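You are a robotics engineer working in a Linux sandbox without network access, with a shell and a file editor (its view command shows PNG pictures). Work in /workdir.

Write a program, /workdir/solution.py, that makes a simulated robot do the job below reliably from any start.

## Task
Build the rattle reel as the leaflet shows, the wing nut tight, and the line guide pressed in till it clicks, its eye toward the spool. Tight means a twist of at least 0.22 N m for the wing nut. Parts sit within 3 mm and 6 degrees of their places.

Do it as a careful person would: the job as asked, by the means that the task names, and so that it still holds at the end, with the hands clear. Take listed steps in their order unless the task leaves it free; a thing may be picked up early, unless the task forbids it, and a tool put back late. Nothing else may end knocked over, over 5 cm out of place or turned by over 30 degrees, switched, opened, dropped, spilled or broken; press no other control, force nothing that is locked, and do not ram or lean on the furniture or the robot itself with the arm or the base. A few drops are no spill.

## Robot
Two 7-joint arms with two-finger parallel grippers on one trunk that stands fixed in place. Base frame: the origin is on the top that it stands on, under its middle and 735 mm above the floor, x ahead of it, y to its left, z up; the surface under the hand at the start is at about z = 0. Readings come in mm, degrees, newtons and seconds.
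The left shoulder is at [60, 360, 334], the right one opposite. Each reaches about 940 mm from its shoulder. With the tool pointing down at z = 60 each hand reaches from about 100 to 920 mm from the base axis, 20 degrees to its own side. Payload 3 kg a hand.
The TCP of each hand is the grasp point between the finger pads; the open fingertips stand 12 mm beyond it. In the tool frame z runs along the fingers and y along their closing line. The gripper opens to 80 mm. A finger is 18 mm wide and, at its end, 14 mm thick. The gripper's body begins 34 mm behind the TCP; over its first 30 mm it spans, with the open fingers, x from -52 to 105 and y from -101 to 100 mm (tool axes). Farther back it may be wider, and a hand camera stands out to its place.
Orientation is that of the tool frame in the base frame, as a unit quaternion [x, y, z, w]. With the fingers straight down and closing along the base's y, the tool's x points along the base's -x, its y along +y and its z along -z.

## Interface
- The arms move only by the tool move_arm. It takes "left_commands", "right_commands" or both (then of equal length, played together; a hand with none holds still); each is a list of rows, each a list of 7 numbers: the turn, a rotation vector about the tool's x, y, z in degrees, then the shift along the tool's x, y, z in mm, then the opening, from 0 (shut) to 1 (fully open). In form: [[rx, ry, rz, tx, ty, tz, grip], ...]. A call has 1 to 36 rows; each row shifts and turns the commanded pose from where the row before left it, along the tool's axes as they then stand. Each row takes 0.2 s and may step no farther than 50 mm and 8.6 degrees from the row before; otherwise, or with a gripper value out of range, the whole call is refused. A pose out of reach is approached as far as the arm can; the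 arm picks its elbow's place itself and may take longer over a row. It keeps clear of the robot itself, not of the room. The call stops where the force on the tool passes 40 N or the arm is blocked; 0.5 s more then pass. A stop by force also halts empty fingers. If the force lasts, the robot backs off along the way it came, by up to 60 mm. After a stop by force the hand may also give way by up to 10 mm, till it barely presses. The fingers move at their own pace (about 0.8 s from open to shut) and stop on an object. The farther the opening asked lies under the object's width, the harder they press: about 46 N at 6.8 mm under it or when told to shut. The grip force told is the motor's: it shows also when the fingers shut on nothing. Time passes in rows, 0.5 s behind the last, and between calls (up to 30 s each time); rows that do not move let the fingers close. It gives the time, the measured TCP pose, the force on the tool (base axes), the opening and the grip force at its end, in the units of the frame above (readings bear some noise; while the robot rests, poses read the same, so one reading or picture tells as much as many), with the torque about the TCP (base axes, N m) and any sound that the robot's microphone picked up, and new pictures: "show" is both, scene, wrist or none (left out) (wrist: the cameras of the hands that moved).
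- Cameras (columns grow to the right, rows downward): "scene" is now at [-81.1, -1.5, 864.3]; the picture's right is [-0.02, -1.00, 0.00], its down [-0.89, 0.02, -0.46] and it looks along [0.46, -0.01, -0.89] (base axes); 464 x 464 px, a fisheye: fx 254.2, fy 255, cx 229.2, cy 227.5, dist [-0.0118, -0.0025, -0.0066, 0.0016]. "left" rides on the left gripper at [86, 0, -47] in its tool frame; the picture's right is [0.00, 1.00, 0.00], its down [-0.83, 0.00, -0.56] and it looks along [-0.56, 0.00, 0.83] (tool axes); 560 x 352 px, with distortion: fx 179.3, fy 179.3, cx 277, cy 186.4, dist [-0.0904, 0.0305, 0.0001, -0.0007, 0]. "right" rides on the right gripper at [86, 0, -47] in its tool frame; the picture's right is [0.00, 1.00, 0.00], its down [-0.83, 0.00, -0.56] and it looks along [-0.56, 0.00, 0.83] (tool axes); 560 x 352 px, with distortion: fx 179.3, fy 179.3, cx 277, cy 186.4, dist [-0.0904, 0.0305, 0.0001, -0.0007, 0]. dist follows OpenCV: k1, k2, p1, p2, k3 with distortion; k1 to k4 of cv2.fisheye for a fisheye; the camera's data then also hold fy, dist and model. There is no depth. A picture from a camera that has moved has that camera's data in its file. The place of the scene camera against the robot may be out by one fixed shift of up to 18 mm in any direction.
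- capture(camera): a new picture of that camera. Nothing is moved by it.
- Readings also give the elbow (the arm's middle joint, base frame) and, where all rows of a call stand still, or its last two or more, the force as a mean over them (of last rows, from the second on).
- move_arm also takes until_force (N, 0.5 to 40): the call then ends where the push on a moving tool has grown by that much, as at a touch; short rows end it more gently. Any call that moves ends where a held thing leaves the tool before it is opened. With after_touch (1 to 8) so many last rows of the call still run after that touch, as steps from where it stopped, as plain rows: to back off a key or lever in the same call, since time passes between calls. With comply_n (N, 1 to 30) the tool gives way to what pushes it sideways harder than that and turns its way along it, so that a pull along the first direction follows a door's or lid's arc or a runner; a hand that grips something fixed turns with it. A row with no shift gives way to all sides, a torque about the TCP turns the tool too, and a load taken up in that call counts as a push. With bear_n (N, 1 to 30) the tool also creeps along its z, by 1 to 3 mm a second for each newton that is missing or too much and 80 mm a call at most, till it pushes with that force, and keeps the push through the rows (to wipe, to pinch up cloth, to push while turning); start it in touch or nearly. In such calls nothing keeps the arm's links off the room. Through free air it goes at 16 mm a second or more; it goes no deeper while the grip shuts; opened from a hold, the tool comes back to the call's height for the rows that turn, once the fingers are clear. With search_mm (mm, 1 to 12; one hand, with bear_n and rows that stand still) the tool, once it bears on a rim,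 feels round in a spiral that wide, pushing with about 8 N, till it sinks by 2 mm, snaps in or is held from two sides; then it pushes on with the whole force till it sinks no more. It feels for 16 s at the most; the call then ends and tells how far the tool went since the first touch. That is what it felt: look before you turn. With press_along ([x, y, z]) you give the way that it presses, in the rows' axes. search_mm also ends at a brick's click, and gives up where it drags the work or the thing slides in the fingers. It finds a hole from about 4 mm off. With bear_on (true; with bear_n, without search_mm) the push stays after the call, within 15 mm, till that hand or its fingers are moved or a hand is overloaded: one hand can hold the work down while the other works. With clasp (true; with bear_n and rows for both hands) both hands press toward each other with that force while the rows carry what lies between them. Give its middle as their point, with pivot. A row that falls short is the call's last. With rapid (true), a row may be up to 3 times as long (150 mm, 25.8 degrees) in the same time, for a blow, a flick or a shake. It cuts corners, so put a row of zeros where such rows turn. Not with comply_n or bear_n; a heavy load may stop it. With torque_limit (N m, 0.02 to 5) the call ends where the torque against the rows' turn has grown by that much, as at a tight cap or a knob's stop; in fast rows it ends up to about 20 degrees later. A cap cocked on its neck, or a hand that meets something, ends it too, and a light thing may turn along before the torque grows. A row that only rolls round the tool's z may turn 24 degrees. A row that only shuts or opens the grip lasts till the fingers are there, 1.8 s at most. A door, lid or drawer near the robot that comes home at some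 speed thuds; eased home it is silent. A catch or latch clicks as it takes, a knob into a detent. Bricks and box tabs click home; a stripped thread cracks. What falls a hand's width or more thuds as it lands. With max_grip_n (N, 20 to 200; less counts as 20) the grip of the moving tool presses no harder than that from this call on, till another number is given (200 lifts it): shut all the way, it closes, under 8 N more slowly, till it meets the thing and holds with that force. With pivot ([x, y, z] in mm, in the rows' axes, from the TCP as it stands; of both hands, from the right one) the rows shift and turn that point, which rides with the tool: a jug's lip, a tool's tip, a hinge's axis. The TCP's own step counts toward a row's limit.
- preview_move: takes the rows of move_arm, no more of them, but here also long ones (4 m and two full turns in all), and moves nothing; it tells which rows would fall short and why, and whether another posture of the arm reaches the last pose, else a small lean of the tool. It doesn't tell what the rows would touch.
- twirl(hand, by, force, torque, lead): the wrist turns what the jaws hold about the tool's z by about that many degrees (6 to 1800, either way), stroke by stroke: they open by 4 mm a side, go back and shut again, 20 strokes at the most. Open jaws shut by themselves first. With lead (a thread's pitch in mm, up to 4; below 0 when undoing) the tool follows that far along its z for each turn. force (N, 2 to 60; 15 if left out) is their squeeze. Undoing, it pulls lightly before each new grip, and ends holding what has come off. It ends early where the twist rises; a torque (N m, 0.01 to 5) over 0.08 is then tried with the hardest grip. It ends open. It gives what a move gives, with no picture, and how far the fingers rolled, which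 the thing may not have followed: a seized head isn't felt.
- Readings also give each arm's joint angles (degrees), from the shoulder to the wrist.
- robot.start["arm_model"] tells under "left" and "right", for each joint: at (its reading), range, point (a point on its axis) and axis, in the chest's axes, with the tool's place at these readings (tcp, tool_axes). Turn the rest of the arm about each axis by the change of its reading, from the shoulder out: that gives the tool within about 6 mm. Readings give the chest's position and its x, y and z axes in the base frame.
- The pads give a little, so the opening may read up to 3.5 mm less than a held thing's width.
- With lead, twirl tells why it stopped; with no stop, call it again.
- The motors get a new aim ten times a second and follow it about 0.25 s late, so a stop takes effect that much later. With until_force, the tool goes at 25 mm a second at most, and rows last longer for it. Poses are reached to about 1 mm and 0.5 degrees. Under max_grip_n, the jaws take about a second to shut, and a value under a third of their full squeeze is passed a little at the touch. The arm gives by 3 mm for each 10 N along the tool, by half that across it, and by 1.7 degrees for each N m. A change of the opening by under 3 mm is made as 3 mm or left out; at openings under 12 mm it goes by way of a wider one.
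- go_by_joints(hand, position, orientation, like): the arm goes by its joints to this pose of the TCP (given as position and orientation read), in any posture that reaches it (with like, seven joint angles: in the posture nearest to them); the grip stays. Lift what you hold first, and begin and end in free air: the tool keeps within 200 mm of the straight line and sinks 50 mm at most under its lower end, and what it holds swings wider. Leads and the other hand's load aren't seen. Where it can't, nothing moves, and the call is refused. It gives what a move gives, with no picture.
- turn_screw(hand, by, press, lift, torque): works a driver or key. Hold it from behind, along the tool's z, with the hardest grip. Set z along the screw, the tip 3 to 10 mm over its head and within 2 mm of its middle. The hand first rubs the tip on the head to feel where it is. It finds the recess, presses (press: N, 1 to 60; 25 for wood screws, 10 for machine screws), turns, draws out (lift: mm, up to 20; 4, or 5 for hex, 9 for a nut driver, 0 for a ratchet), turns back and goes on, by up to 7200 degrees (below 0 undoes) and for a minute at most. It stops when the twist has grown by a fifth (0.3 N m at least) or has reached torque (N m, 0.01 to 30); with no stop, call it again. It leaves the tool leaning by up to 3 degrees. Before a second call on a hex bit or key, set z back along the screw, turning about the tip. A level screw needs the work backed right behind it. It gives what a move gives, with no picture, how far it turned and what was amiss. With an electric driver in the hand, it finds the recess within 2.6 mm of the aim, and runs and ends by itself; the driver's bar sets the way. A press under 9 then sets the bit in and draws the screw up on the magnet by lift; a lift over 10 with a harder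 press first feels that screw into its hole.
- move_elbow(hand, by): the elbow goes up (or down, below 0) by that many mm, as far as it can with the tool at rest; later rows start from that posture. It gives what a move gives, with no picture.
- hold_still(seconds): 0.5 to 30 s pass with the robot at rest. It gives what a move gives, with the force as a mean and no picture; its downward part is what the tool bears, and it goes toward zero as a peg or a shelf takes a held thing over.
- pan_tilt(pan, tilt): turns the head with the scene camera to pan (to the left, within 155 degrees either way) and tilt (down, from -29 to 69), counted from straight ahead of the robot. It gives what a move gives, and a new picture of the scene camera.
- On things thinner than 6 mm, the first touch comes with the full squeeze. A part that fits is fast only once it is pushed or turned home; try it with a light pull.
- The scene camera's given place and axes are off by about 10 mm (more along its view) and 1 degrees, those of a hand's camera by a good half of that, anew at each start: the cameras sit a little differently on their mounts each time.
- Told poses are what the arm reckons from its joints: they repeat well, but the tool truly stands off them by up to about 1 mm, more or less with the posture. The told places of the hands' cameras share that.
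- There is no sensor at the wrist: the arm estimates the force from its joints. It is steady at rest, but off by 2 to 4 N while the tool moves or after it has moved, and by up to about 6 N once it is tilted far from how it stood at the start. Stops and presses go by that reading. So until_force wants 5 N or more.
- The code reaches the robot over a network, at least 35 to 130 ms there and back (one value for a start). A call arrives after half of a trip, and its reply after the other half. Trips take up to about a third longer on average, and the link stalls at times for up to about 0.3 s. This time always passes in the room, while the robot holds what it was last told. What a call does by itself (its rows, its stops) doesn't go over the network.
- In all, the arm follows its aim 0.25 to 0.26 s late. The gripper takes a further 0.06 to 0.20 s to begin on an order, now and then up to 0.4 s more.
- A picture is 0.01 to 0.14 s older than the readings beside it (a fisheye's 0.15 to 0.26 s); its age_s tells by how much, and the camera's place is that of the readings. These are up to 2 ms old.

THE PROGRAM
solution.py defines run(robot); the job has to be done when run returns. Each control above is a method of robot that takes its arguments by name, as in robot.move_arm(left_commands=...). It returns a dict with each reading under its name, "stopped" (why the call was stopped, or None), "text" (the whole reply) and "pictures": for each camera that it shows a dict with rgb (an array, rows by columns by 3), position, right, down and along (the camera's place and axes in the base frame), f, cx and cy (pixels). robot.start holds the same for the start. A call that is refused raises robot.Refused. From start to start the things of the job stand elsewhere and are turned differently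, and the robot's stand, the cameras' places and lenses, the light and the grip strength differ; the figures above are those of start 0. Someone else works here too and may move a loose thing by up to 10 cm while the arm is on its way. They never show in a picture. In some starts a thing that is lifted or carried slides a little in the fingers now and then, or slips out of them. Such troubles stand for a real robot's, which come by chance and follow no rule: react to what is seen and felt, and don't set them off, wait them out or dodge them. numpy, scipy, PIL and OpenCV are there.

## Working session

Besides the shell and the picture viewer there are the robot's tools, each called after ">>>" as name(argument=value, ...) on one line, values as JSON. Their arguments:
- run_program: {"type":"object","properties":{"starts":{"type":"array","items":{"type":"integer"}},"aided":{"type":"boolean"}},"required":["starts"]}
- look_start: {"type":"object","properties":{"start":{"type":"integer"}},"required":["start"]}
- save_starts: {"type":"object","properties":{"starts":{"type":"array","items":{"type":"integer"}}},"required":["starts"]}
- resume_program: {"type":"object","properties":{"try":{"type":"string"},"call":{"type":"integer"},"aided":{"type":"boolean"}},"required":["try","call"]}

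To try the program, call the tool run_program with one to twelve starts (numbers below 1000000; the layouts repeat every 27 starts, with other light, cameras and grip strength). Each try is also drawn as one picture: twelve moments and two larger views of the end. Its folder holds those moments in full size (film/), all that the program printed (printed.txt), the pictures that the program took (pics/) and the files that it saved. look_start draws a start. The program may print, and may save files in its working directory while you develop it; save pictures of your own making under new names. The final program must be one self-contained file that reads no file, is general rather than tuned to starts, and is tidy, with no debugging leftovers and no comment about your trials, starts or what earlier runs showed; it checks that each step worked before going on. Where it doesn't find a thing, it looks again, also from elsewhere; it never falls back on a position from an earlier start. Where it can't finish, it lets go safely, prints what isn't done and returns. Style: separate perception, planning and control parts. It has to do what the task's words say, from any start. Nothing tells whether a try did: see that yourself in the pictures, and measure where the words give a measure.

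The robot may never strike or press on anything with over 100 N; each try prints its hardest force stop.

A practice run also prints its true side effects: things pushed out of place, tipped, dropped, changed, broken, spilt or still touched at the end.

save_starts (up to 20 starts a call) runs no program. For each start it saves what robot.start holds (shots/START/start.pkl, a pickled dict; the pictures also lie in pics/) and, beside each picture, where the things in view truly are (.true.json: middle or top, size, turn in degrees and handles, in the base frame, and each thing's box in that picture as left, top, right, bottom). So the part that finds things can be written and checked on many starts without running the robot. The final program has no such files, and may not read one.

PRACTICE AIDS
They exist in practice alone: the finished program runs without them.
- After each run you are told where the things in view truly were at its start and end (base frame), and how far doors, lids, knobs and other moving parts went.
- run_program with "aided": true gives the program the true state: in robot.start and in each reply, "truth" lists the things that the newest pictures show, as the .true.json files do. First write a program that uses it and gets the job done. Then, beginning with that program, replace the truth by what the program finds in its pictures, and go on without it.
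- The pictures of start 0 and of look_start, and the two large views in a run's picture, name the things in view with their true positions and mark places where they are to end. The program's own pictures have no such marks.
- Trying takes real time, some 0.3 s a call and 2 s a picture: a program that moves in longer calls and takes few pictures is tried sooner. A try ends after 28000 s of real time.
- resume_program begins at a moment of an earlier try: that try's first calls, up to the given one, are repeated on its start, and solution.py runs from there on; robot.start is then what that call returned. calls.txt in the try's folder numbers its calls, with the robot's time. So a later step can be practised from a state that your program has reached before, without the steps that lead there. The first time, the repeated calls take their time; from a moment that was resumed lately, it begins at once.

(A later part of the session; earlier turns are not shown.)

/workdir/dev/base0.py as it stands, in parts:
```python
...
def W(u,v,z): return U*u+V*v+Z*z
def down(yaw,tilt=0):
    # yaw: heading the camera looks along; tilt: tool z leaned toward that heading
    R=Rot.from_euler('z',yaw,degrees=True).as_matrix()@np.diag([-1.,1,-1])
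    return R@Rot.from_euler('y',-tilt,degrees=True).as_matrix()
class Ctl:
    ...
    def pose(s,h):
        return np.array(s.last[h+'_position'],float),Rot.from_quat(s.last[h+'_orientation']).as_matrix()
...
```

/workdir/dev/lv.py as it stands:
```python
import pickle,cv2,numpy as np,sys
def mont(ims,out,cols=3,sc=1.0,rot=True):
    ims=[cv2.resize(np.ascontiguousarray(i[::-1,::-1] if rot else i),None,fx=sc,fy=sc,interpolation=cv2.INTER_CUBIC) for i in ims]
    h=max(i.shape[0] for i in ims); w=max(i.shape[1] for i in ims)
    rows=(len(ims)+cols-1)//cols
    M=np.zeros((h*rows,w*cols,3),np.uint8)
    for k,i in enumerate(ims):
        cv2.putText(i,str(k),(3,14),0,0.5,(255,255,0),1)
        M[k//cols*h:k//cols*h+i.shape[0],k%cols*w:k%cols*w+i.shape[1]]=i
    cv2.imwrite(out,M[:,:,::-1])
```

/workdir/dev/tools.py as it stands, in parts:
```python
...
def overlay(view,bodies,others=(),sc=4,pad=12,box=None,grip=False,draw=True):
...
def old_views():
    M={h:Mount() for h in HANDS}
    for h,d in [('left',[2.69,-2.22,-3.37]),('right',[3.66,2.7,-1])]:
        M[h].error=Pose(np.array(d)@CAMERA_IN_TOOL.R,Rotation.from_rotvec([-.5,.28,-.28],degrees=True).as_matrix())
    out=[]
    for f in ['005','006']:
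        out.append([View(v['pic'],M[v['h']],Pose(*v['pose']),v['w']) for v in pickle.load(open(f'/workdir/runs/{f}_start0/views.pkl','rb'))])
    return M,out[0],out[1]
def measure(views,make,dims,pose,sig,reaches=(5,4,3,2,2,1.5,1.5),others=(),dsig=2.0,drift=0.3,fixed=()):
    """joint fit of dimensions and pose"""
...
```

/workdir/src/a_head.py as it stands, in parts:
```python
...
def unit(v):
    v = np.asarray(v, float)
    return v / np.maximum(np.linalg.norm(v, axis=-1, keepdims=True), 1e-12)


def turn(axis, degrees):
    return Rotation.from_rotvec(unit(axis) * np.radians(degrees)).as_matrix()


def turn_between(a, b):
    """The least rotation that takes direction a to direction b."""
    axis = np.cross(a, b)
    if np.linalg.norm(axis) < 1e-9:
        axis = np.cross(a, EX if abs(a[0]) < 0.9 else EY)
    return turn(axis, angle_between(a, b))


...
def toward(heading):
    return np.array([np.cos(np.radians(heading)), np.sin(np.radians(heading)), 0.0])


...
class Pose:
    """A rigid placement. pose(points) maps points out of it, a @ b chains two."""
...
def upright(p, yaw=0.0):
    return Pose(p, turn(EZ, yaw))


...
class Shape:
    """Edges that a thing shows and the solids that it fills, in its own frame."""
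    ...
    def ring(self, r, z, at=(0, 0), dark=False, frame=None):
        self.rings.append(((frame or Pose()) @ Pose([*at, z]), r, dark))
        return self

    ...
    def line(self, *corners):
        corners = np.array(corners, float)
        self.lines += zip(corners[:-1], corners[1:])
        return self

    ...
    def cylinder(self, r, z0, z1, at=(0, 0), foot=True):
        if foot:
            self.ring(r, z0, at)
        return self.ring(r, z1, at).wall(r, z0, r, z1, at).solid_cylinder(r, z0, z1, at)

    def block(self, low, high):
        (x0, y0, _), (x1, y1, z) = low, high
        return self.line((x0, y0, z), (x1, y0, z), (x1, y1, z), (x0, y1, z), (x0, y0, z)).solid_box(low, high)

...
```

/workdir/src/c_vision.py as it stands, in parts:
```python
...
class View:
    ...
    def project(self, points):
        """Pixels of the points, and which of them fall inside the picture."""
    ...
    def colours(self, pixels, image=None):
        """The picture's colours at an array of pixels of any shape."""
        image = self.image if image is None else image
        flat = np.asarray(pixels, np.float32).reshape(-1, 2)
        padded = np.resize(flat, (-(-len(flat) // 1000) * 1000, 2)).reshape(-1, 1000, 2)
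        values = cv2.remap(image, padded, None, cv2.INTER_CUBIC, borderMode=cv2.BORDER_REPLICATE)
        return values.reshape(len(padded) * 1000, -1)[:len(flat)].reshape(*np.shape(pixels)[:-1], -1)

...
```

View /tmp/a.png

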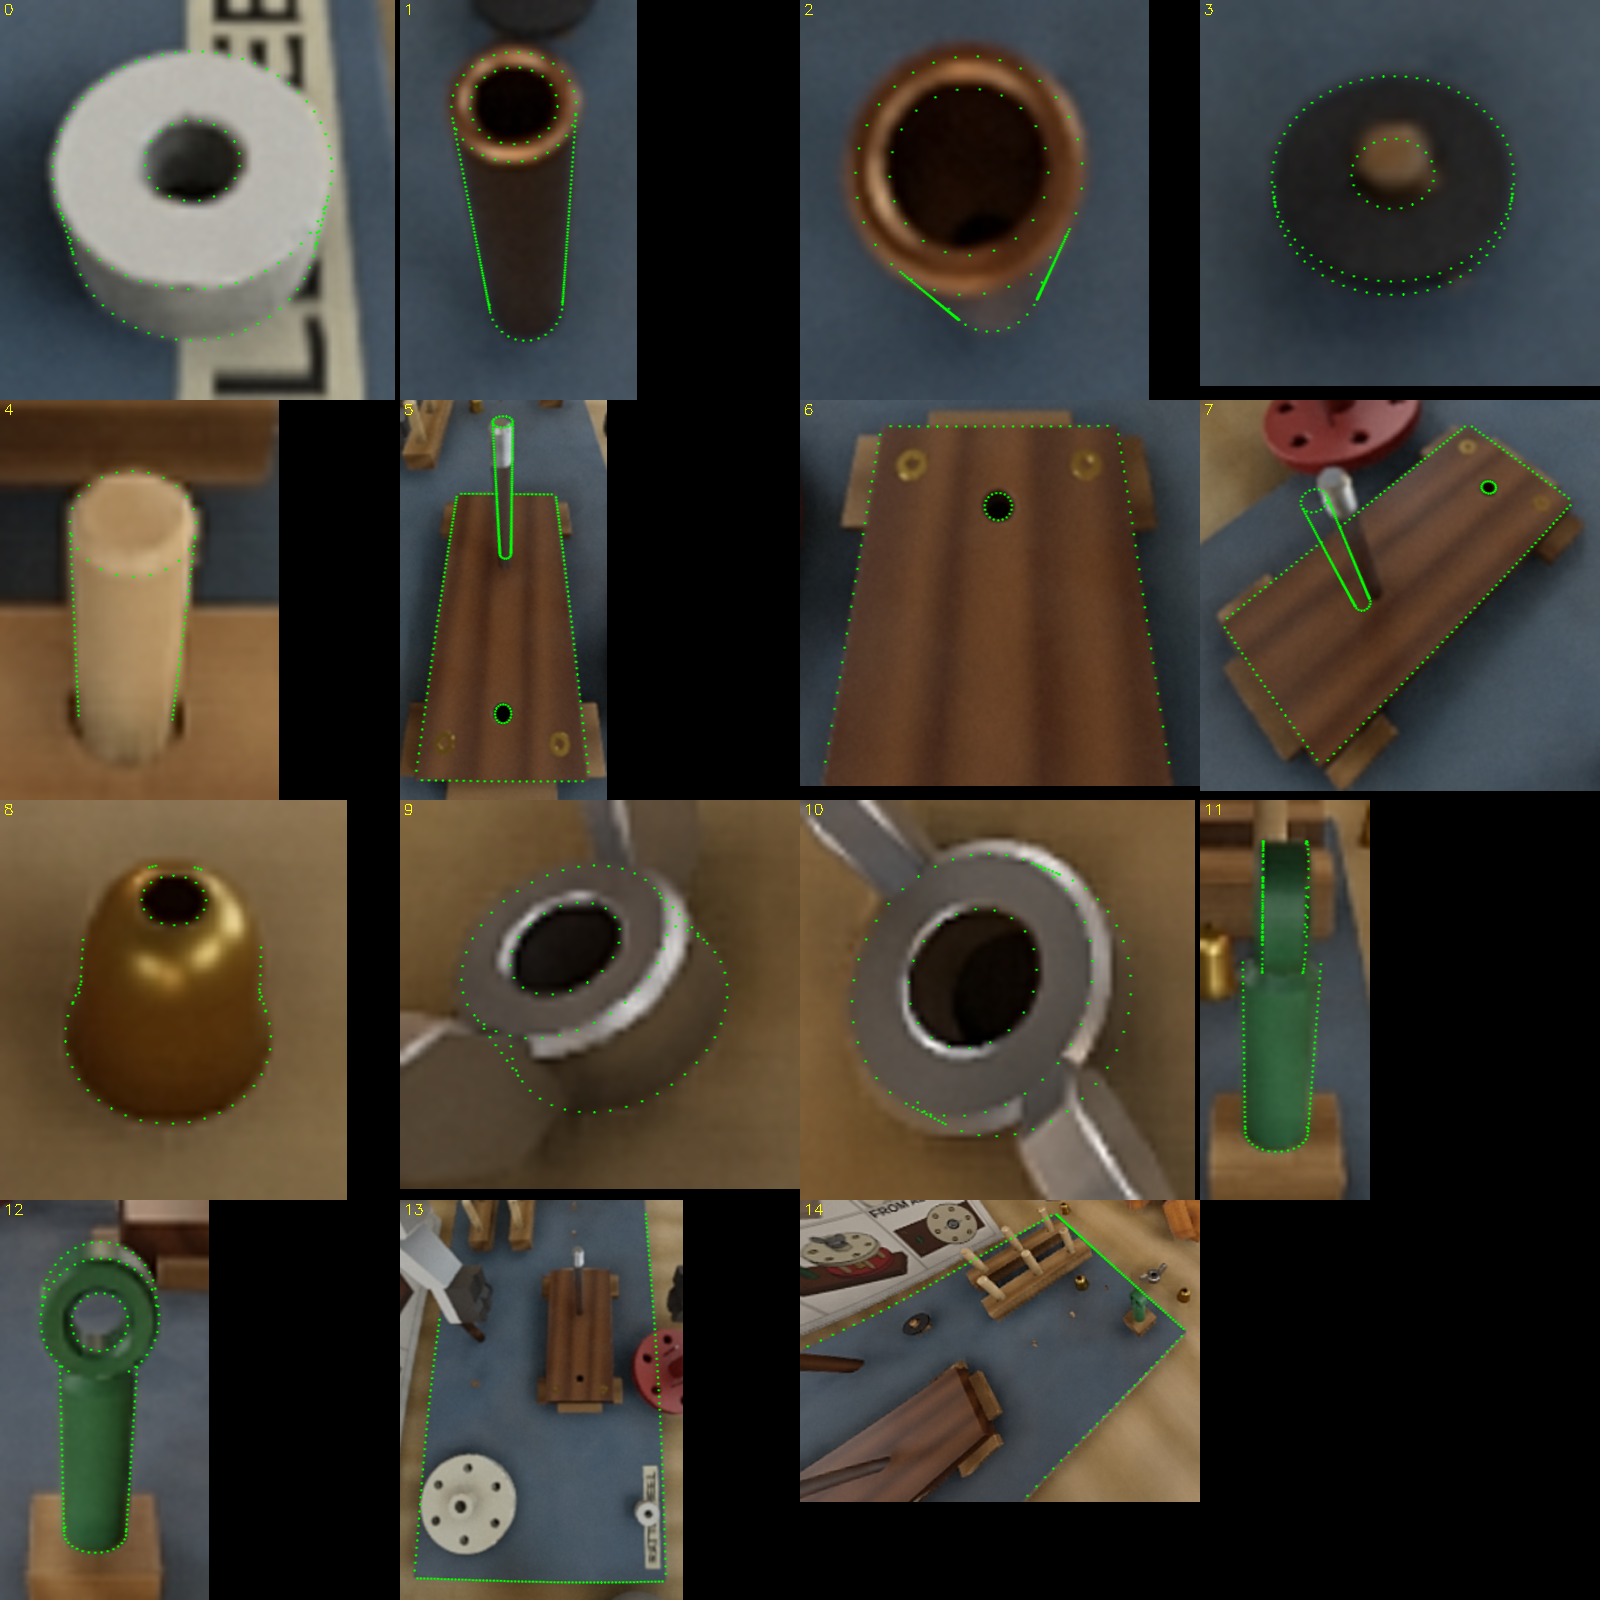

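```bash
cd /workdir/dev; cat > m3.py <<'E'
from tools import *
M,A,B=old_views()
M['right'].error.p=np.array([3.66,2.7,-2.4])@CAMERA_IN_TOOL.R
D=lambda f:dict(zip(f.__code__.co_varnames,map(float,f.__defaults__)))
ims=[]
def go(V,f,pose,sig,show,**k):
    for v in V: v.drift=np.zeros(3)
    print(f.__name__,end=' '); b=measure(V,f,D(f),pose,sig,**k)
    for v in show: ims.append(overlay(V[v],[b],sc=400))
    return b
def bracket(L=82.3,Wd=37.5,top=19,ax=22.5,r=4,h=115,gx=-57.5,gr=4):
    return Shape().block((-L,-Wd,0),(L,Wd,top)).cylinder(r,top,h,(ax,0)).ring(gr,top,(gx,0),dark=True)
b=go([B[11],B[10],B[14],A[3],A[4],A[5],A[6],A[9],A[0],A[1],A[21],A[22],A[23],A[24]],bracket,upright([288,-199,12],-45),[3,3,0.1,0,0,1],[0,1,5],reaches=(5,4,3,2,2,1.5),dsig=4)
def red(R=52,t=12,rh=11,h=44,bore=6.5,pc=38.2,hole=5.2,hz=11.3,pp=24,pr=1.5,ph=42):
    s=Shape().cylinder(R,0,t,foot=False).cylinder(rh,t,h).ring(bore,h,dark=True)
    for k in range(6): s.ring(hole,t,pc*toward(60*k)[:2],dark=True)
    for k in range(3): s.cylinder(pr,t,ph,pp*toward(30+120*k)[:2],foot=False)
    return s
V=[B[5],B[6],B[7],B[11],B[14],A[0],A[9]]
R=turn_between(EZ,unit([-.125,-.125,1]))@turn(EZ,87)
go(V,red,Pose([178.7,-247.7,8.5],R),[3,3,3,2,2,3],[4],fixed=['t','pr','hz'],reaches=(2,2,1.5,1.5,1.5))
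def racks(x0=135,x1=265,w=12.5,top=28,y0=35,y1=90):
    return Shape().block((x0,y0-w,12),(x1,y0+w,top)).block((x0,y1-w,12),(x1,y1+w,top))
BP=upright([320,-168,0],-45)
go([B[22],B[23],B[12],B[13],A[17],A[18],A[19],B[19],B[20]],racks,BP,[.01,.01,.01,0,0,0],[0,6],dsig=4,reaches=(8,6,5,4,3,2,1.5))
def holder(x0=238,x1=262,y0=-107,y1=-83,top=26): return Shape().block((x0,y0,12),(x1,y1,top))
go([B[24],B[25],B[20],B[21],A[18],A[19]],holder,BP,[.01,.01,.01,0,0,0],[0],dsig=4,reaches=(8,6,5,4,3,2,1.5))
def cradle(x0=-82.5,x1=-52,y0=38,y1=48,top=20,e0=83,e1=93,w=22):
    s=Shape()
    for a in (1,-1):
        for c in (1,-1): s.block((a*x0,c*y0,12),(a*x1,c*y1,top))
        s.block((a*e0,-w,12),(a*e1,w,top))
    return s
go([B[11],B[14],A[4],A[6],A[9],A[17],B[21]],cradle,BP@Pose([0,-45,0]),[.01,.01,.01,0,0,0],[0],dsig=3,others=[b],reaches=(6,5,4,3,2,1.5))
mont(ims,'/tmp/a.png',4,rot=True)
# top-down mosaic in board frame
def rect(v,z):
    xs,ys=np.meshgrid(np.arange(-320,340,.5),np.arange(160,-160,-.5)); P=BP(np.c_[xs.ravel(),ys.ravel(),np.full(xs.size,z)])
    px,ok=v.project(P); return (v.colours(px)*ok[:,None]).reshape(*xs.shape,3).clip(0,255).astype(np.uint8)
im=rect(A[9],12); im[:,800:]=rect(B[22],12)[:,800:]
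for x in range(-300,340,50): cv2.line(im,((x+320)*2,0),((x+320)*2,640),(255,255,0),1); cv2.putText(im,str(x),((x+320)*2+2,12),0,.4,(255,255,0))
for y in range(-150,160,50): cv2.line(im,(0,(160-y)*2),(1320,(160-y)*2),(255,255,0),1); cv2.putText(im,str(y),(2,(160-y)*2-2),0,.4,(255,255,0))
# finger front face rectified
F=[]
for v,X in [(A[11],9),(A[14],9),(A[15],9),(B[15],9),(B[15],10.5)]:
    ys,zs=np.meshgrid(np.arange(-8,30,.1),np.arange(-36,16,.1)); P=v.tool(np.c_[np.full(ys.size,X),ys.ravel()+v.opening/2,zs.ravel()])
    f=v.colours(v.project(P)[0]).reshape(*ys.shape,3).clip(0,255).astype(np.uint8)
    for y in range(-5,30,5): cv2.line(f,((y+8)*10,0),((y+8)*10,6),(255,255,0),1); cv2.putText(f,str(y),((y+8)*10-5,18),0,.35,(255,255,0))
    for z in range(-35,16,5): cv2.line(f,(0,(z+36)*10),(6,(z+36)*10),(255,255,0),1); cv2.putText(f,str(z),(8,(z+36)*10+4),0,.35,(255,255,0))
    F.append(f); print(v.opening)
F=np.hstack(F[:4]); out=np.zeros((640+520,1520,3),np.uint8); out[:640,:1320]=im; out[640:]=F[:520,:1520]
cv2.imwrite('/tmp/b.png',out[:,:,::-1])
E
python3 m3.py
```

```text
bracket L=82.13(0.09) Wd=37.34(0.05) top=18.59(0.23) ax=22.61(0.08) r=3.97(0.02) h=114.91(0.18) gx=-57.35(0.12) gr=3.93(0.07) | p [ 288.08 -199.35   12.  ] yaw -44.83 tilt 0.00 share 0.69
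red R=51.76(0.08) rh=10.80(0.03) h=45.21(0.09) bore=6.36(0.04) pc=37.86(0.07) hole=5.11(0.03) pp=21.92(0.04) ph=40.95(0.10) | p [ 178.74 -247.65    8.13] yaw 88.14 tilt 9.88 share 0.77
racks x0=129.94(0.17) x1=269.78(0.13) w=13.06(0.03) top=29.53(0.14) y0=35.21(0.13) y1=89.99(0.15) | p [ 320. -168.    0.] yaw -45.00 tilt 0.00 share 0.79
holder x0=236.86(0.19) x1=262.85(0.16) y0=-107.67(0.15) y1=-81.67(0.16) top=26.79(0.27) | p [ 320. -168.    0.] yaw -45.00 tilt 0.00 share 0.79
cradle x0=-83.42(0.12) x1=-53.49(0.10) y0=38.62(0.11) y1=48.58(0.07) top=19.48(0.20) e0=83.83(0.19) e1=93.47(0.13) w=24.93(0.09) | p [ 288.18 -199.82   -0.  ] yaw -45.00 tilt 0.00 share 0.89
80.0
20.0
0.0
80.0
80.0
```

View /tmp/a.png

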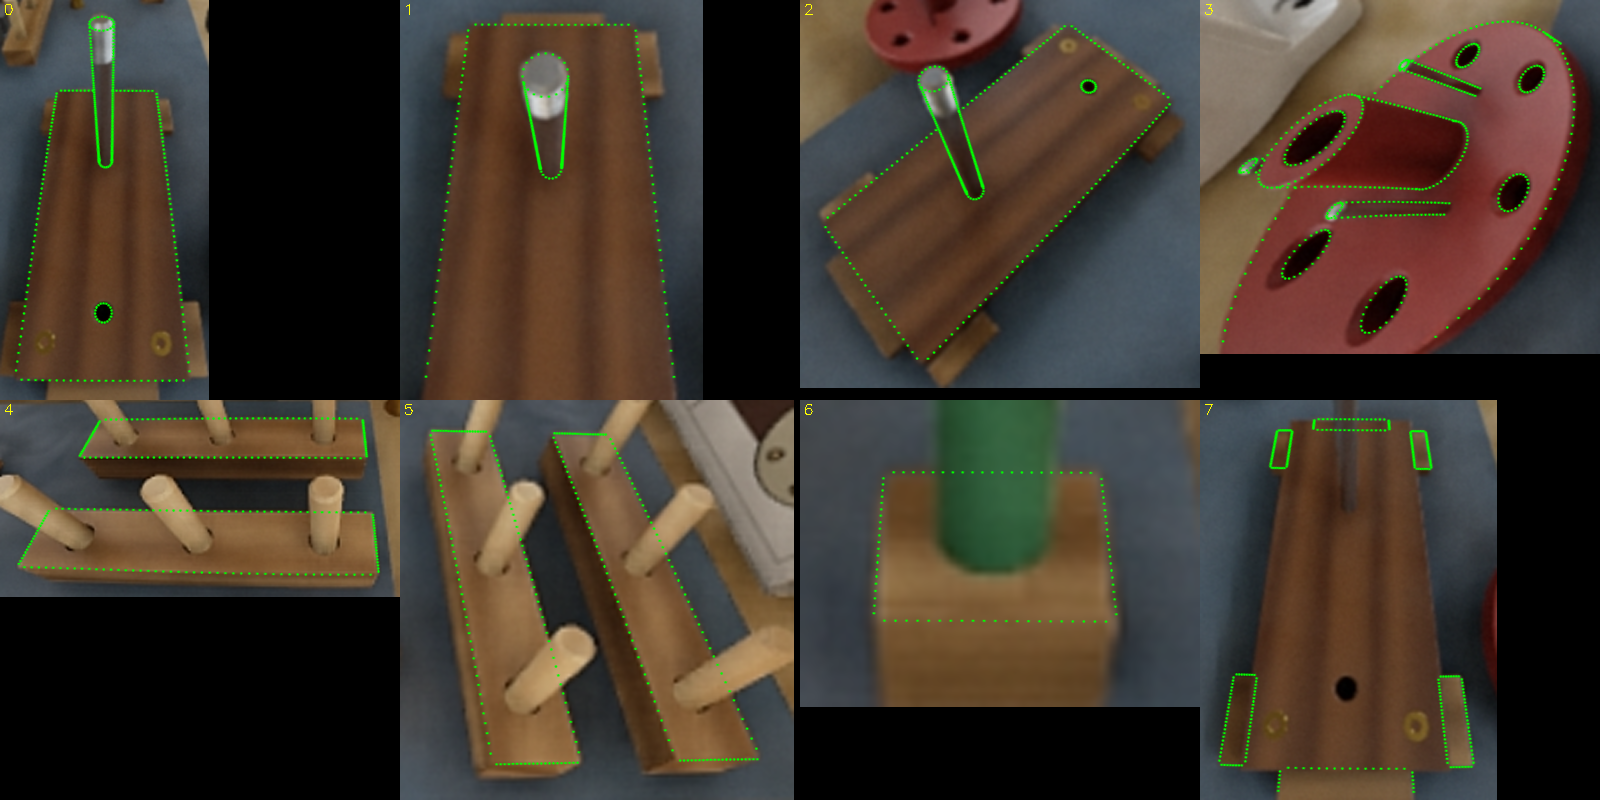

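View /tmp/b.png

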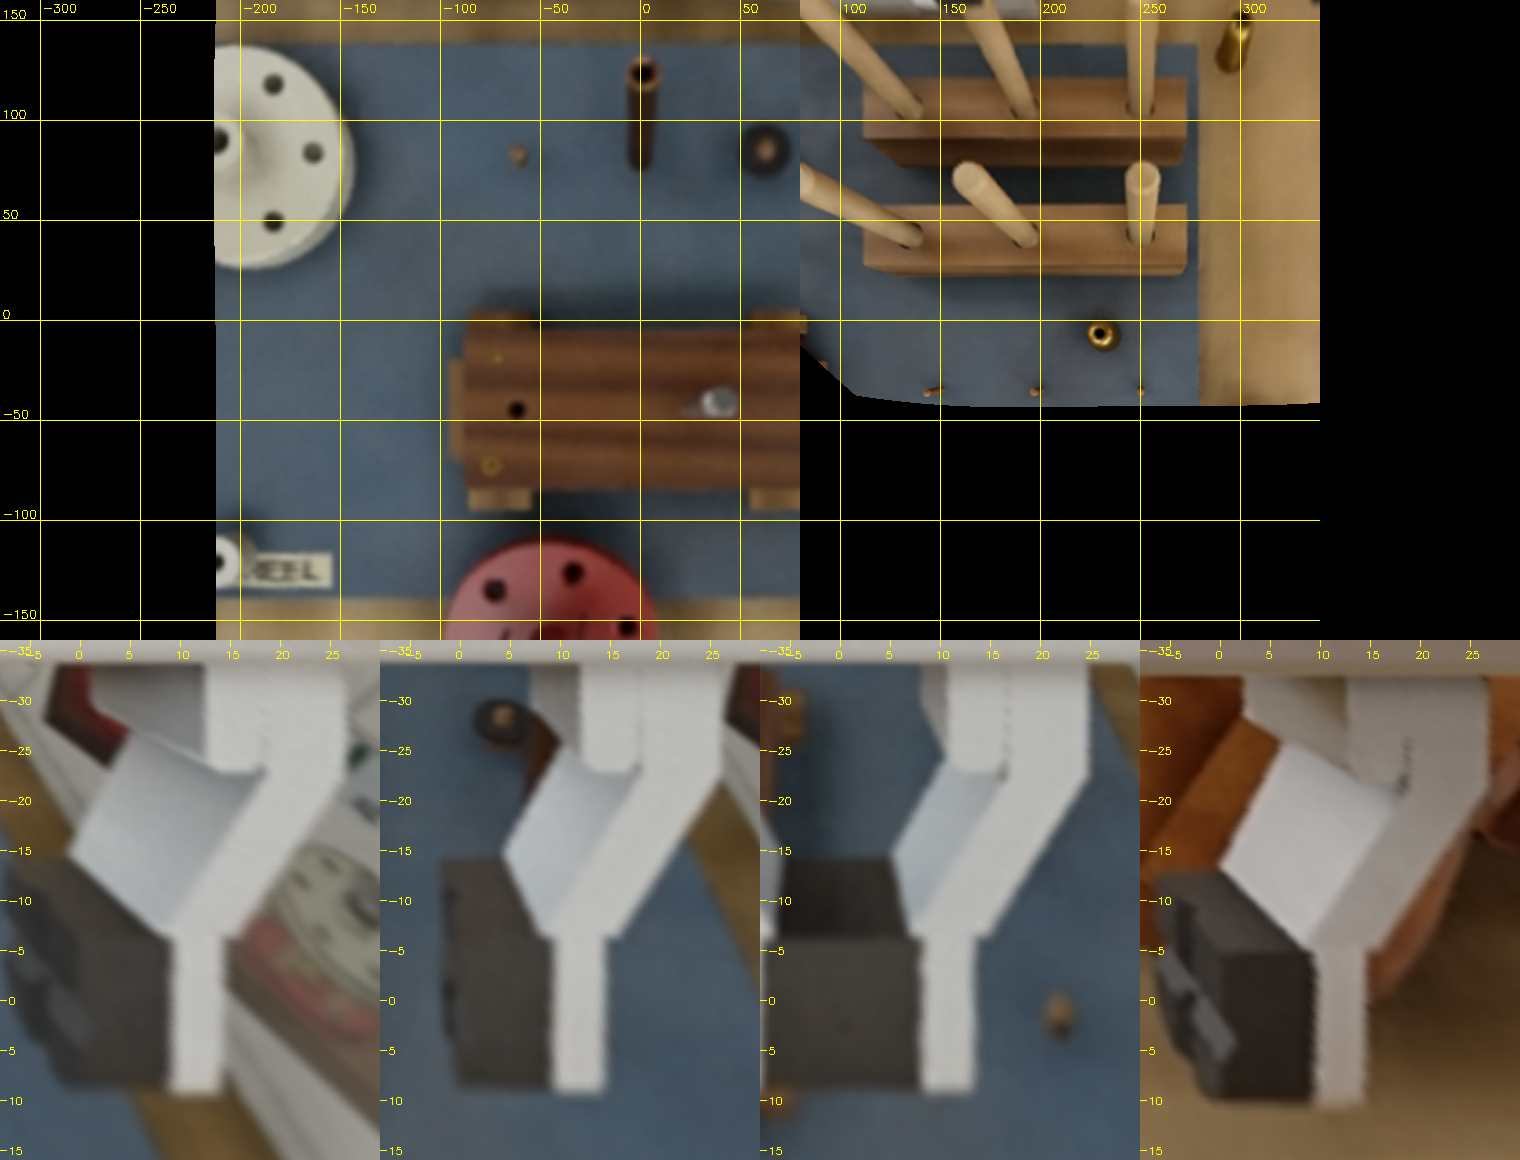

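```bash
cd /workdir; cat dev/base0.py > solution.py; cat >> solution.py <<'E'
def run(robot):
    c=Ctl(robot); rng=np.random.default_rng(0)
    def extra(r):
        return [l for l in r['text'].split('\n') if not any(l.startswith(k) for k in ('left_','right_','chest','head','time'))]
    p,R=c.pose('left')
    c.go('left',p+[0,0,80],R)
    c.go('left',W(240,60,340),down(-45),g=0.0)
    c.go('left',W(200,60,70),down(-45))
    R=down(-45); cum=np.zeros(3); p0=c.pose('left')[0]
    def step(d,n=1,**k):
        nonlocal cum
        cum=cum+d; c.last=robot.move_arm(left_commands=[[0,0,0,*map(float,R.T@d/n),0]]*n,**k)
        p,Q=c.pose('left'); print('  step',np.round(d,1),n,'err',(p-p0-cum).round(2),np.degrees(Rot.from_matrix(Q@R.T).as_rotvec()).round(2),c.last['left_wrist_force'],c.last['time'],c.last['stopped'])
    for mag in (1.5,3):
        for i in range(4):
            d=rng.choice([-1,1],3)*(mag+rng.random(3)); step(d); step(-d)
    for n in (1,4,10):
        step(np.array([0,0,-20.]),n); step(np.array([0,0,20.]),n)
    step(np.array([0,0,-20.]),4,until_force=6); step(np.array([0,0,20.]),1)
    step(np.array([0,0,-35.]),1)
    step(np.array([0,0,-16.]),16,until_force=5); print(c.last['text']); 
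    c.last=robot.hold_still(seconds=0.5); print(c.last['left_position'],c.last['left_wrist_force'])
    step(np.array([0,0,0.]),1);print(c.last['left_position'])
    step(np.array([0,0,5.]),1);print(c.last['left_position'])
    step(np.array([0,0,-12.]),4,until_force=8);print(c.last['left_position'])
    step(np.array([0,0,3.]),1);print(c.last['left_position'])
    c.last=robot.move_arm(left_commands=[[0,0,0,0,0,0,0]]*10,bear_n=5); print(c.last['left_position'],c.last['left_wrist_force'],c.last['time'],extra(c.last))
    step(np.array([0,0,0.]),1);print(c.last['left_position'])
    step(np.array([0,0,5.]),1);print(c.last['left_position'])
    c.go('left',W(200,60,250),down(-45)); c.go('left',W(60,200,250),down(-45))
    for yaw,tilt,u,v,z in [(0,0,520,30,220),(45,0,370,63,220),(45,0,367,63,150),(45,0,330,63,150),(45,0,288,63,150),(45,0,288,63,90),(45,0,288,63,160),(135,0,288,63,160),(135,0,288,63,90),(135,0,288,63,160),(135,0,367,25,160),(225,0,367,25,160),(225,0,520,30,220)]:
        c.go('right',W(u,v,z),down(yaw,tilt)); print('   ',c.last['right_elbow'],c.last['time'],extra(c.last))
    r=robot.preview_move(right_commands=[[0,0,0,0,0,100,1],[0,0,0,-200,0,0,1]]); print(r)
E
```

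```text
(no output)
```

>>> run_program(starts=[7])

```text
start 7: the program ran to its end; ended at 64 s after 53 calls; force stops 1, the hardest at 40 N; side effects: none; picture: runs/007_start7/film.png
truly, at the start (base frame, mm): spool spacer middle [449.0, -107.0, 18.0], turned 44.0 degrees; spool bushing middle [377.0, -111.0, 47.0], turned -45.0 degrees; red spool half middle [224.0, -312.0, 30.0], turned -63.0 degrees; cream spool half middle [193.0, -2.0, 24.0], turned -71.0 degrees; reel bell middle [157.0, -233.0, 9.0], turned -77.0 degrees; reel bell middle [345.0, -447.0, 7.0], turned -78.0 degrees; reel bell middle [405.0, -242.0, 21.0], turned -53.0 degrees; spool rung middle [451.0, -249.0, 42.0], turned -45.0 degrees; spool rung middle [487.0, -284.0, 42.0], turned -45.0 degrees; spool rung middle [522.0, -320.0, 42.0], turned -45.0 degrees; spool rung middle [490.0, -210.0, 42.0], turned -45.0 degrees; spool rung middle [525.0, -245.0, 42.0], turned -45.0 degrees; spool rung middle [561.0, -281.0, 42.0], turned -45.0 degrees; drag washer middle [419.0, -153.0, 22.0], turned -45.0 degrees; wing nut middle [410.0, -304.0, 22.0], turned 91.0 degrees; line guide middle [430.0, -411.0, 49.0], turned -45.0 degrees
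truly, at the end (base frame, mm): spool spacer middle [449.0, -107.0, 18.0], turned 44.0 degrees; spool bushing middle [377.0, -111.0, 47.0], turned -45.0 degrees; red spool half middle [224.0, -312.0, 30.0], turned -63.0 degrees; cream spool half middle [193.0, -2.0, 24.0], turned -71.0 degrees; reel bell middle [157.0, -233.0, 9.0], turned -77.0 degrees; reel bell middle [345.0, -447.0, 7.0], turned -78.0 degrees; reel bell middle [405.0, -242.0, 21.0], turned -53.0 degrees; spool rung middle [451.0, -249.0, 42.0], turned -45.0 degrees; spool rung middle [487.0, -284.0, 42.0], turned -45.0 degrees; spool rung middle [522.0, -320.0, 42.0], turned -45.0 degrees; spool rung middle [490.0, -210.0, 42.0], turned -45.0 degrees; spool rung middle [525.0, -245.0, 42.0], turned -45.0 degrees; spool rung middle [561.0, -281.0, 42.0], turned -45.0 degrees; drag washer middle [419.0, -153.0, 22.0], turned -45.0 degrees; wing nut middle [410.0, -304.0, 22.0], turned 91.0 degrees; line guide middle [430.0, -411.0, 49.0], turned -45.0 degrees
ints allow a turn about the tool's z of: [160.0, -170.0]", 'stops so far: 1, the hardest at 40 N']
right go [ 248.2 -159.1  160. ] err [-0.49  0.3   0.1 ] [ 0.04  0.11 -0.23] None [1.8, -47.5, 62.3, 173.6, 57.4, 50.6, -125.9] [0.0, 0.2, 0.4]
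    [-148.9, -293.9, 576.0] 56.0 ["right joints allow a turn about the tool's z of: [250.0, -80.0]", 'stops so far: 1, the hardest at 40 N']
right go [ 248.2 -159.1   90. ] err [ 0.51 -0.1   0.2 ] [0.15 0.06 0.03] None [-15.9, -27.2, 84.6, 171.7, 69.4, 29.0, -133.6] [-0.4, -0.6, 0.4]
    [-50.0, -242.9, 619.1] 57.1 ["right joints allow a turn about the tool's z of: [260.0, -80.0]", 'stops so far: 1, the hardest at 40 N']
right go [ 248.2 -159.1  160. ] err [-0.79 -0.8  -0.5 ] [0.15 0.06 0.18] None [1.8, -47.9, 62.6, 173.7, 58.0, 50.9, -126.0] [-0.8, 0.0, -0.8]
    [-151.0, -293.0, 574.1] 58.0 ["right joints allow a turn about the tool's z of: [250.0, -80.0]", 'stops so far: 1, the hardest at 40 N']
right go [ 277.2 -241.8  160. ] err [-4.49 22.33 -0.2 ] [-0.49 -0.29 -0.08] None [-23.8, -98.6, 83.0, 173.6, 83.7, 99.8, -152.4] [0.3, 0.7, -0.8]
    [-194.0, -159.0, 297.1] 59.7 ['right hand out of reach, approached as far as the arm can: row 2 (row 2: joint 2, 4 at its end (1 is at the shoulder); short by 22.0 mm and 0.0 degrees)', "right joints allow a turn about the tool's z of: [270.0, -50.0]", 'stops so far: 1, the hardest at 40 N']
right go [ 277.2 -241.8  160. ] err [-1.69 14.73  0.3 ] [-0.21 -0.73 56.36] None [-25.2, -98.7, 82.8, 173.7, 83.3, 99.9, -187.7] [-0.5, 0.4, 0.5]
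    [-189.1, -152.3, 296.1] 61.2 ['right hand out of reach, approached as far as the arm can: row 5 (row 5: joint 2, 4 at its end (1 is at the shoulder); short by 3.0 mm and 4.0 degrees)', "right joints allow a turn about the tool's z of: [300.0, -20.0]", 'stops so far: 1, the hardest at 40 N']
right go [ 388.9 -346.5  220. ] err [ 0.29 -0.52 -0.3 ] [0.27 0.24 0.08] None [25.7, -31.8, -26.8, 165.3, -19.1, 45.3, -208.9] [-1.1, 0.0, -0.6]
    [-17.8, -438.9, 641.1] 63.5 ["right joints allow a turn about the tool's z of: [360.0, -30.0]", 'stops so far: 1, the hardest at 40 N']
{'stopped': None, 'text': "right hand would fall short: row 2 (row 2: the arm would meet the robot's body; short by 126.0 mm and 0.0 degrees; another posture of the arm reaches the last pose)", 'right hand would fall short': "row 2 (row 2: the arm would meet the robot's body; short by 126.0 mm and 0.0 degrees; another posture of the arm reaches the last pose)", 'pictures': {}}
```

```bash
cd /workdir; D=$(ls -d runs/* | tail -1); cat $D/printed.txt | cut -c1-330 | grep -vE "^(right_|chest|head|left_(orien|joint|elbow|grasp))" | head -75
```

```text
left go [582.  -87.  431.2] err [-0.1  0.3 -0.3] [0. 0. 0.] None [37.4, 25.4, 4.4, 68.9, -2.0, 85.7, 41.6] [0.1, -0.5, 0.2]
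left go [ 212.1 -127.3  340. ] err [-0.23 -0.12  0.5 ] [-0.11  0.04  0.03] None [50.4, -7.0, 21.6, 124.9, 2.8, 61.8, 25.4] [1.0, 0.2, -0.3]
left go [183.8 -99.   70. ] err [-0.45 -0.61  0.4 ] [-0.06  0.15  0.03] None [56.9, 19.0, 15.9, 141.1, -14.4, 21.3, 40.3] [0.8, 1.1, 0.9]
  step [1.5 1.5 2.3] 1 err [ 0.36 -0.42 -0.41] [ 0.15  0.06 -0.03] [0.5, 0.4, 0.3] 6.2 None
  step [-1.5 -1.5 -2.3] 1 err [ 0.8 -0.5  0. ] [ 0.11 -0.04 -0.03] [1.1, 0.9, 0.7] 7.0 None
  step [-2.1  2.2  2. ] 1 err [-0.09 -0.03 -0.04] [ 0.11 -0.04 -0.03] [0.4, 0.1, 0.2] 7.7 None
  step [ 2.1 -2.2 -2. ] 1 err [ 0.5  0.1 -0.2] [ 0.11 -0.04 -0.03] [-0.4, 0.2, 0.7] 8.5 None
  step [ 1.5  2.4 -1.5] 1 err [ 0.6  -0.26 -0.57] [ 0.11 -0.04 -0.03] [0.4, -0.3, 0.2] 9.2 None
  step [-1.5 -2.4  1.5] 1 err [ 0.2 -0.2 -0.8] [ 0.11 -0.04 -0.03] [0.6, 0.7, -0.6] 10.0 None
  step [1.7 2.4 2. ] 1 err [ 0.42  0.14 -0.44] [ 0.11 -0.04 -0.03] [-0.1, -0.5, -0.5] 10.8 None
  step [-1.7 -2.4 -2. ] 1 err [ 0.6  0.1 -0.5] [ 0.11 -0.04 -0.03] [0.4, 0.1, -0.1] 11.5 None
  step [-3.  -3.1 -3.7] 1 err [ 0.23 -0.08 -0.13] [ 0.11 -0.04 -0.03] [1.5, 0.9, 0.4] 12.3 None
  step [3.  3.1 3.7] 1 err [ 0.   0.1 -0.1] [ 0.11 -0.04 -0.03] [0.3, -1.0, -1.1] 13.0 None
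  step [-3.6  3.4  4. ] 1 err [ 0.32  0.12 -0.3 ] [ 0.11 -0.04 -0.03] [1.5, -1.0, -0.8] 13.8 None
  step [ 3.6 -3.4 -4. ] 1 err [0.5 0.  0.1] [ 0.11 -0.04 -0.03] [-0.8, 0.6, -0.1] 14.5 None
  step [ 3.7  3.7 -3.4] 1 err [ 0.05  0.21 -0.61] [ 0.11 -0.04 -0.03] [-0.8, 0.4, -0.6] 15.3 None
  step [-3.7 -3.7  3.4] 1 err [ 0.1 -0.8 -0.1] [ 0.11 -0.04 -0.03] [-0.1, 1.2, -1.3] 16.1 None
  step [ 3.7  3.5 -3.3] 1 err [-0.22 -0.03 -0.29] [ 0.11 -0.04 -0.03] [-0.8, 0.0, 0.9] 16.9 None
  step [-3.7 -3.5  3.3] 1 err [ 0.7 -0.4 -0.2] [ 0.11 -0.04 -0.03] [0.4, 0.9, -0.6] 17.6 None
  step [  0.   0. -20.] 1 err [ 0.1  0.  -0.4] [ 0.11 -0.04 -0.03] [0.5, 0.9, 1.0] 18.4 None
  step [ 0.  0. 20.] 1 err [ 0.5 -0.7  0.3] [ 0.    0.   -0.03] [0.4, 1.5, 0.3] 19.1 None
  step [  0.   0. -20.] 4 err [ 0.1 -0.5 -0.2] [ 0.15  0.06 -0.03] [0.5, -0.2, 1.6] 20.5 None
  step [ 0.  0. 20.] 4 err [ 0.4 -0.4 -0.4] [ 0.15  0.06 -0.03] [0.0, 1.2, -0.7] 21.9 None
  step [  0.   0. -20.] 10 err [-0.1  0.  -0.2] [ 0.15  0.06 -0.03] [0.8, 0.8, 1.7] 24.4 None
  step [ 0.  0. 20.] 10 err [ 0.3  0.  -0.2] [ 0.11 -0.04 -0.03] [0.7, 0.1, -0.6] 27.0 None
  step [  0.   0. -20.] 4 err [ 0.4 -0.2  0.1] [ 0.11 -0.04 -0.03] [-0.4, 0.1, 0.9] 28.3 None
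  step [ 0.  0. 20.] 1 err [ 0.1  0.1 -0.6] [ 0.11 -0.04 -0.13] [0.4, 1.5, 0.0] 29.1 None
  step [  0.   0. -35.] 1 err [0.5 0.2 0.2] [ 0.11 -0.04 -0.03] [0.1, 0.7, 0.2] 29.9 None
  step [  0.   0. -16.] 16 err [ 0.5 -0.4  4.9] [ 0.11 -0.04 -0.03] [0.0, 0.8, 0.8] 33.0 stopped in row 13 (left hand): the force on the tool changed by as much as was asked; the commanded pose now lies on the row's line, as far along as the tool got
time: 33.0
left_position: [183.9, -100.0, 24.3]
left_wrist_force: [0.0, 0.8, 0.8]
left_wrist_torque: [-0.09, -0.06, 0.0]
left_width: 0.0
left joints allow a turn about the tool's z of: [290.0, -130.0]
stopped in row 13 (left hand): the force on the tool changed by as much as was asked; the commanded pose now lies on the row's line, as far along as the tool got
[184.0, -100.1, 24.3] [0.0, 0.5, 0.6]
  step [0. 0. 0.] 1 err [ 0.6 -0.5  4.9] [ 0.11 -0.04 -0.03] [0.0, 0.5, 0.6] 34.8 None
[184.0, -100.1, 24.3]
  step [0. 0. 5.] 1 err [ 0.6 -0.7  5.1] [ 0.11 -0.04 -0.03] [-0.7, 0.5, -0.7] 35.6 None
[184.0, -100.3, 29.5]
  step [  0.   0. -12.] 4 err [ 0.   0.  12.2] [ 0.11 -0.04 -0.03] [-0.5, 2.5, 3.6] 36.9 stopped in row 4 (left hand): the force on the tool changed by as much as was asked; the commanded pose now lies on the row's line, as far along as the tool got
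[183.4, -99.6, 24.6]
  step [0. 0. 3.] 1 err [ 0.2  0.1 11.8] [ 0.11 -0.04 -0.03] [0.5, 0.1, -0.5] 37.6 None
[183.6, -99.5, 27.2]
[183.7, -99.6, 24.3] [0.5, 0.8, 4.3] 40.2 ["left joints allow a turn about the tool's z of: [290.0, -130.0]"]
  step [0. 0. 0.] 1 err [0.3 0.  8.9] [ 0.11 -0.04 -0.03] [0.5, 0.8, 4.3] 40.9 None
[183.7, -99.6, 24.3]
  step [0. 0. 5.] 1 err [0.  0.1 7.7] [0.15 0.06 0.08] [0.6, -0.1, 0.9] 41.7 None
[183.4, -99.5, 28.1]
left go [183.8 -99.  250. ] err [ 0.05  0.59 -0.2 ] [ 0.12 -0.3   0.03] None [51.0, -6.8, 23.8, 139.0, 3.6, 46.9, 27.1] [0.3, 0.8, -1.0]
left go [183.8  99.  250. ] err [-0.05  0.71  0.1 ] [ 0.06 -0.15  0.03] None [54.0, -44.2, 12.2, 170.0, 10.6, 53.8, 11.5] [0.9, 0.8, 0.7]
right go [ 388.9 -346.5  220. ] err [ 0.19  0.08 -0.7 ] [0.23 0.11 0.11] None [-13.7, -30.2, 18.5, 165.6, 12.9, 44.1, -6.9] [-1.2, 0.4, 1.2]
    [-23.1, -313.0, 646.9] 46.6 ["right joints allow a turn about the tool's z of: [160.0, -260.0]"]
right go [ 306.2 -217.1  220. ] err [-1.08  0.28  0.5 ] [-0.02 -0.26 -0.28] None [13.1, -42.4, 21.6, 172.7, 19.3, 49.1, -28.8] [0.2, 0.4, -0.3]
    [-99.0, -366.1, 618.9] 48.4 ["right joints allow a turn about the tool's z of: [180.0, -240.0]"]
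right go [ 304.1 -215.   150. ] err [ 0.64 -0.74  0.  ] [-0.19  0.17  0.44] None [-8.1, -34.0, 52.7, 173.6, 46.0, 38.5, -44.5] [0.4, -0.4, 0.6]
    [-65.0, -276.0, 624.0] 49.4 ["right joints allow a turn about the tool's z of: [180.0, -160.0]"]
right go [ 277.9 -188.8  150. ] err [-0.09 -0.3   0.1 ] [ 0.51 -0.04 -0.03] None [-6.5, -42.5, 62.5, 173.7, 56.4, 45.3, -43.4] [1.1, 0.5, 0.0]
    [-116.1, -266.0, 593.0] 50.1 ["right joints allow a turn about the tool's z of: [170.0, -160.0]"]
right go [ 248.2 -159.1  150. ] err [0.21 0.4  0.  ] [ 0.11  0.04 -0.03] None [-0.1, -45.6, 65.4, 173.4, 59.9, 48.6, -37.2] [-0.1, -1.9, 0.2]
    [-142.2, -285.0, 579.9] 50.9 ["right joints allow a turn about the tool's z of: [160.0, -170.0]"]
right go [ 248.2 -159.1   90. ] err [ 0.11 -0.4   3.9 ] [-0.04  0.11 -0.18] stopped in row 2 (right hand): the force on the tool passed its limit at 40 N (the readings are from after the stop); the commanded pose is now the measured one [-13.8, -27.9, 82.3, 172.0, 68.1, 30.0, -42.9] [-2.2, 2.2, 5.3]
    [-55.0, -247.9, 618.1] 52.1 ["right joints allow a turn about the tool's z of: [160.0, -170.0]", 'stops so far: 1, the hardest at 40 N', 'stopped in row 2 (right hand): the force on the tool passed its limit at 40 N (the readings are from after the stop); the commanded pose is now the measured one']
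right go [ 248.2 -159.1  160. ] err [ 0.61  0.5  -0.4 ] [-0.07  0.47 -0.03] None [0.9, -47.3, 62.6, 173.1, 57.3, 51.1, -36.2] [-1.2, 1.0, 0.0]
    [-148.0, -290.0, 575.9] 53.1 ["right joints allow a turn about the tool's z of: [160.0, -170.0]", 'stops so far: 1, the hardest at 40 N']
right go [ 248.2 -159.1  160. ] err [-0.49  0.3   0.1 ] [ 0.04  0.11 -0.23] None [1.8, -47.5, 62.3, 173.6, 57.4, 50.6, -125.9] [0.0, 0.2, 0.4]
    [-148.9, -293.9, 576.0] 56.0 ["right joints allow a turn about the tool's z of: [250.0, -80.0]", 'stops so far: 1, the hardest at 40 N']
right go [ 248.2 -159.1   90. ] err [ 0.51 -0.1   0.2 ] [0.15 0.06 0.03] None [-15.9, -27.2, 84.6, 171.7, 69.4, 29.0, -133.6] [-0.4, -0.6, 0.4]
    [-50.0, -242.9, 619.1] 57.1 ["right joints allow a turn about the tool's z of: [260.0, -80.0]", 'stops so far: 1, the hardest at 40 N']
right go [ 248.2 -159.1  160. ] err [-0.79 -0.8  -0.5 ] [0.15 0.06 0.18] None [1.8, -47.9, 62.6, 173.7, 58.0, 50.9, -126.0] [-0.8, 0.0, -0.8]
    [-151.0, -293.0, 574.1] 58.0 ["right joints allow a turn about the tool's z of: [250.0, -80.0]", 'stops so far: 1, the hardest at 40 N']
right go [ 277.2 -241.8  160. ] err [-4.49 22.33 -0.2 ] [-0.49 -0.29 -0.08] None [-23.8, -98.6, 83.0, 173.6, 83.7, 99.8, -152.4] [0.3, 0.7, -0.8]
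    [-194.0, -159.0, 297.1] 59.7 ['right hand out of reach, approached as far as the arm can: row 2 (row 2: joint 2, 4 at its end (1 is at the shoulder); short by 22.0 mm and 0.0 degrees)', "right joints allow a turn about the tool's z of: [270.0, -50.0]", 'stops so far: 1, the hardest at 40 N']
right go [ 277.2 -241.8  160. ] err [-1.69 14.73  0.3 ] [-0.21 -0.73 56.36] None [-25.2, -98.7, 82.8, 173.7, 83.3, 99.9, -187.7] [-0.5, 0.4, 0.5]
```

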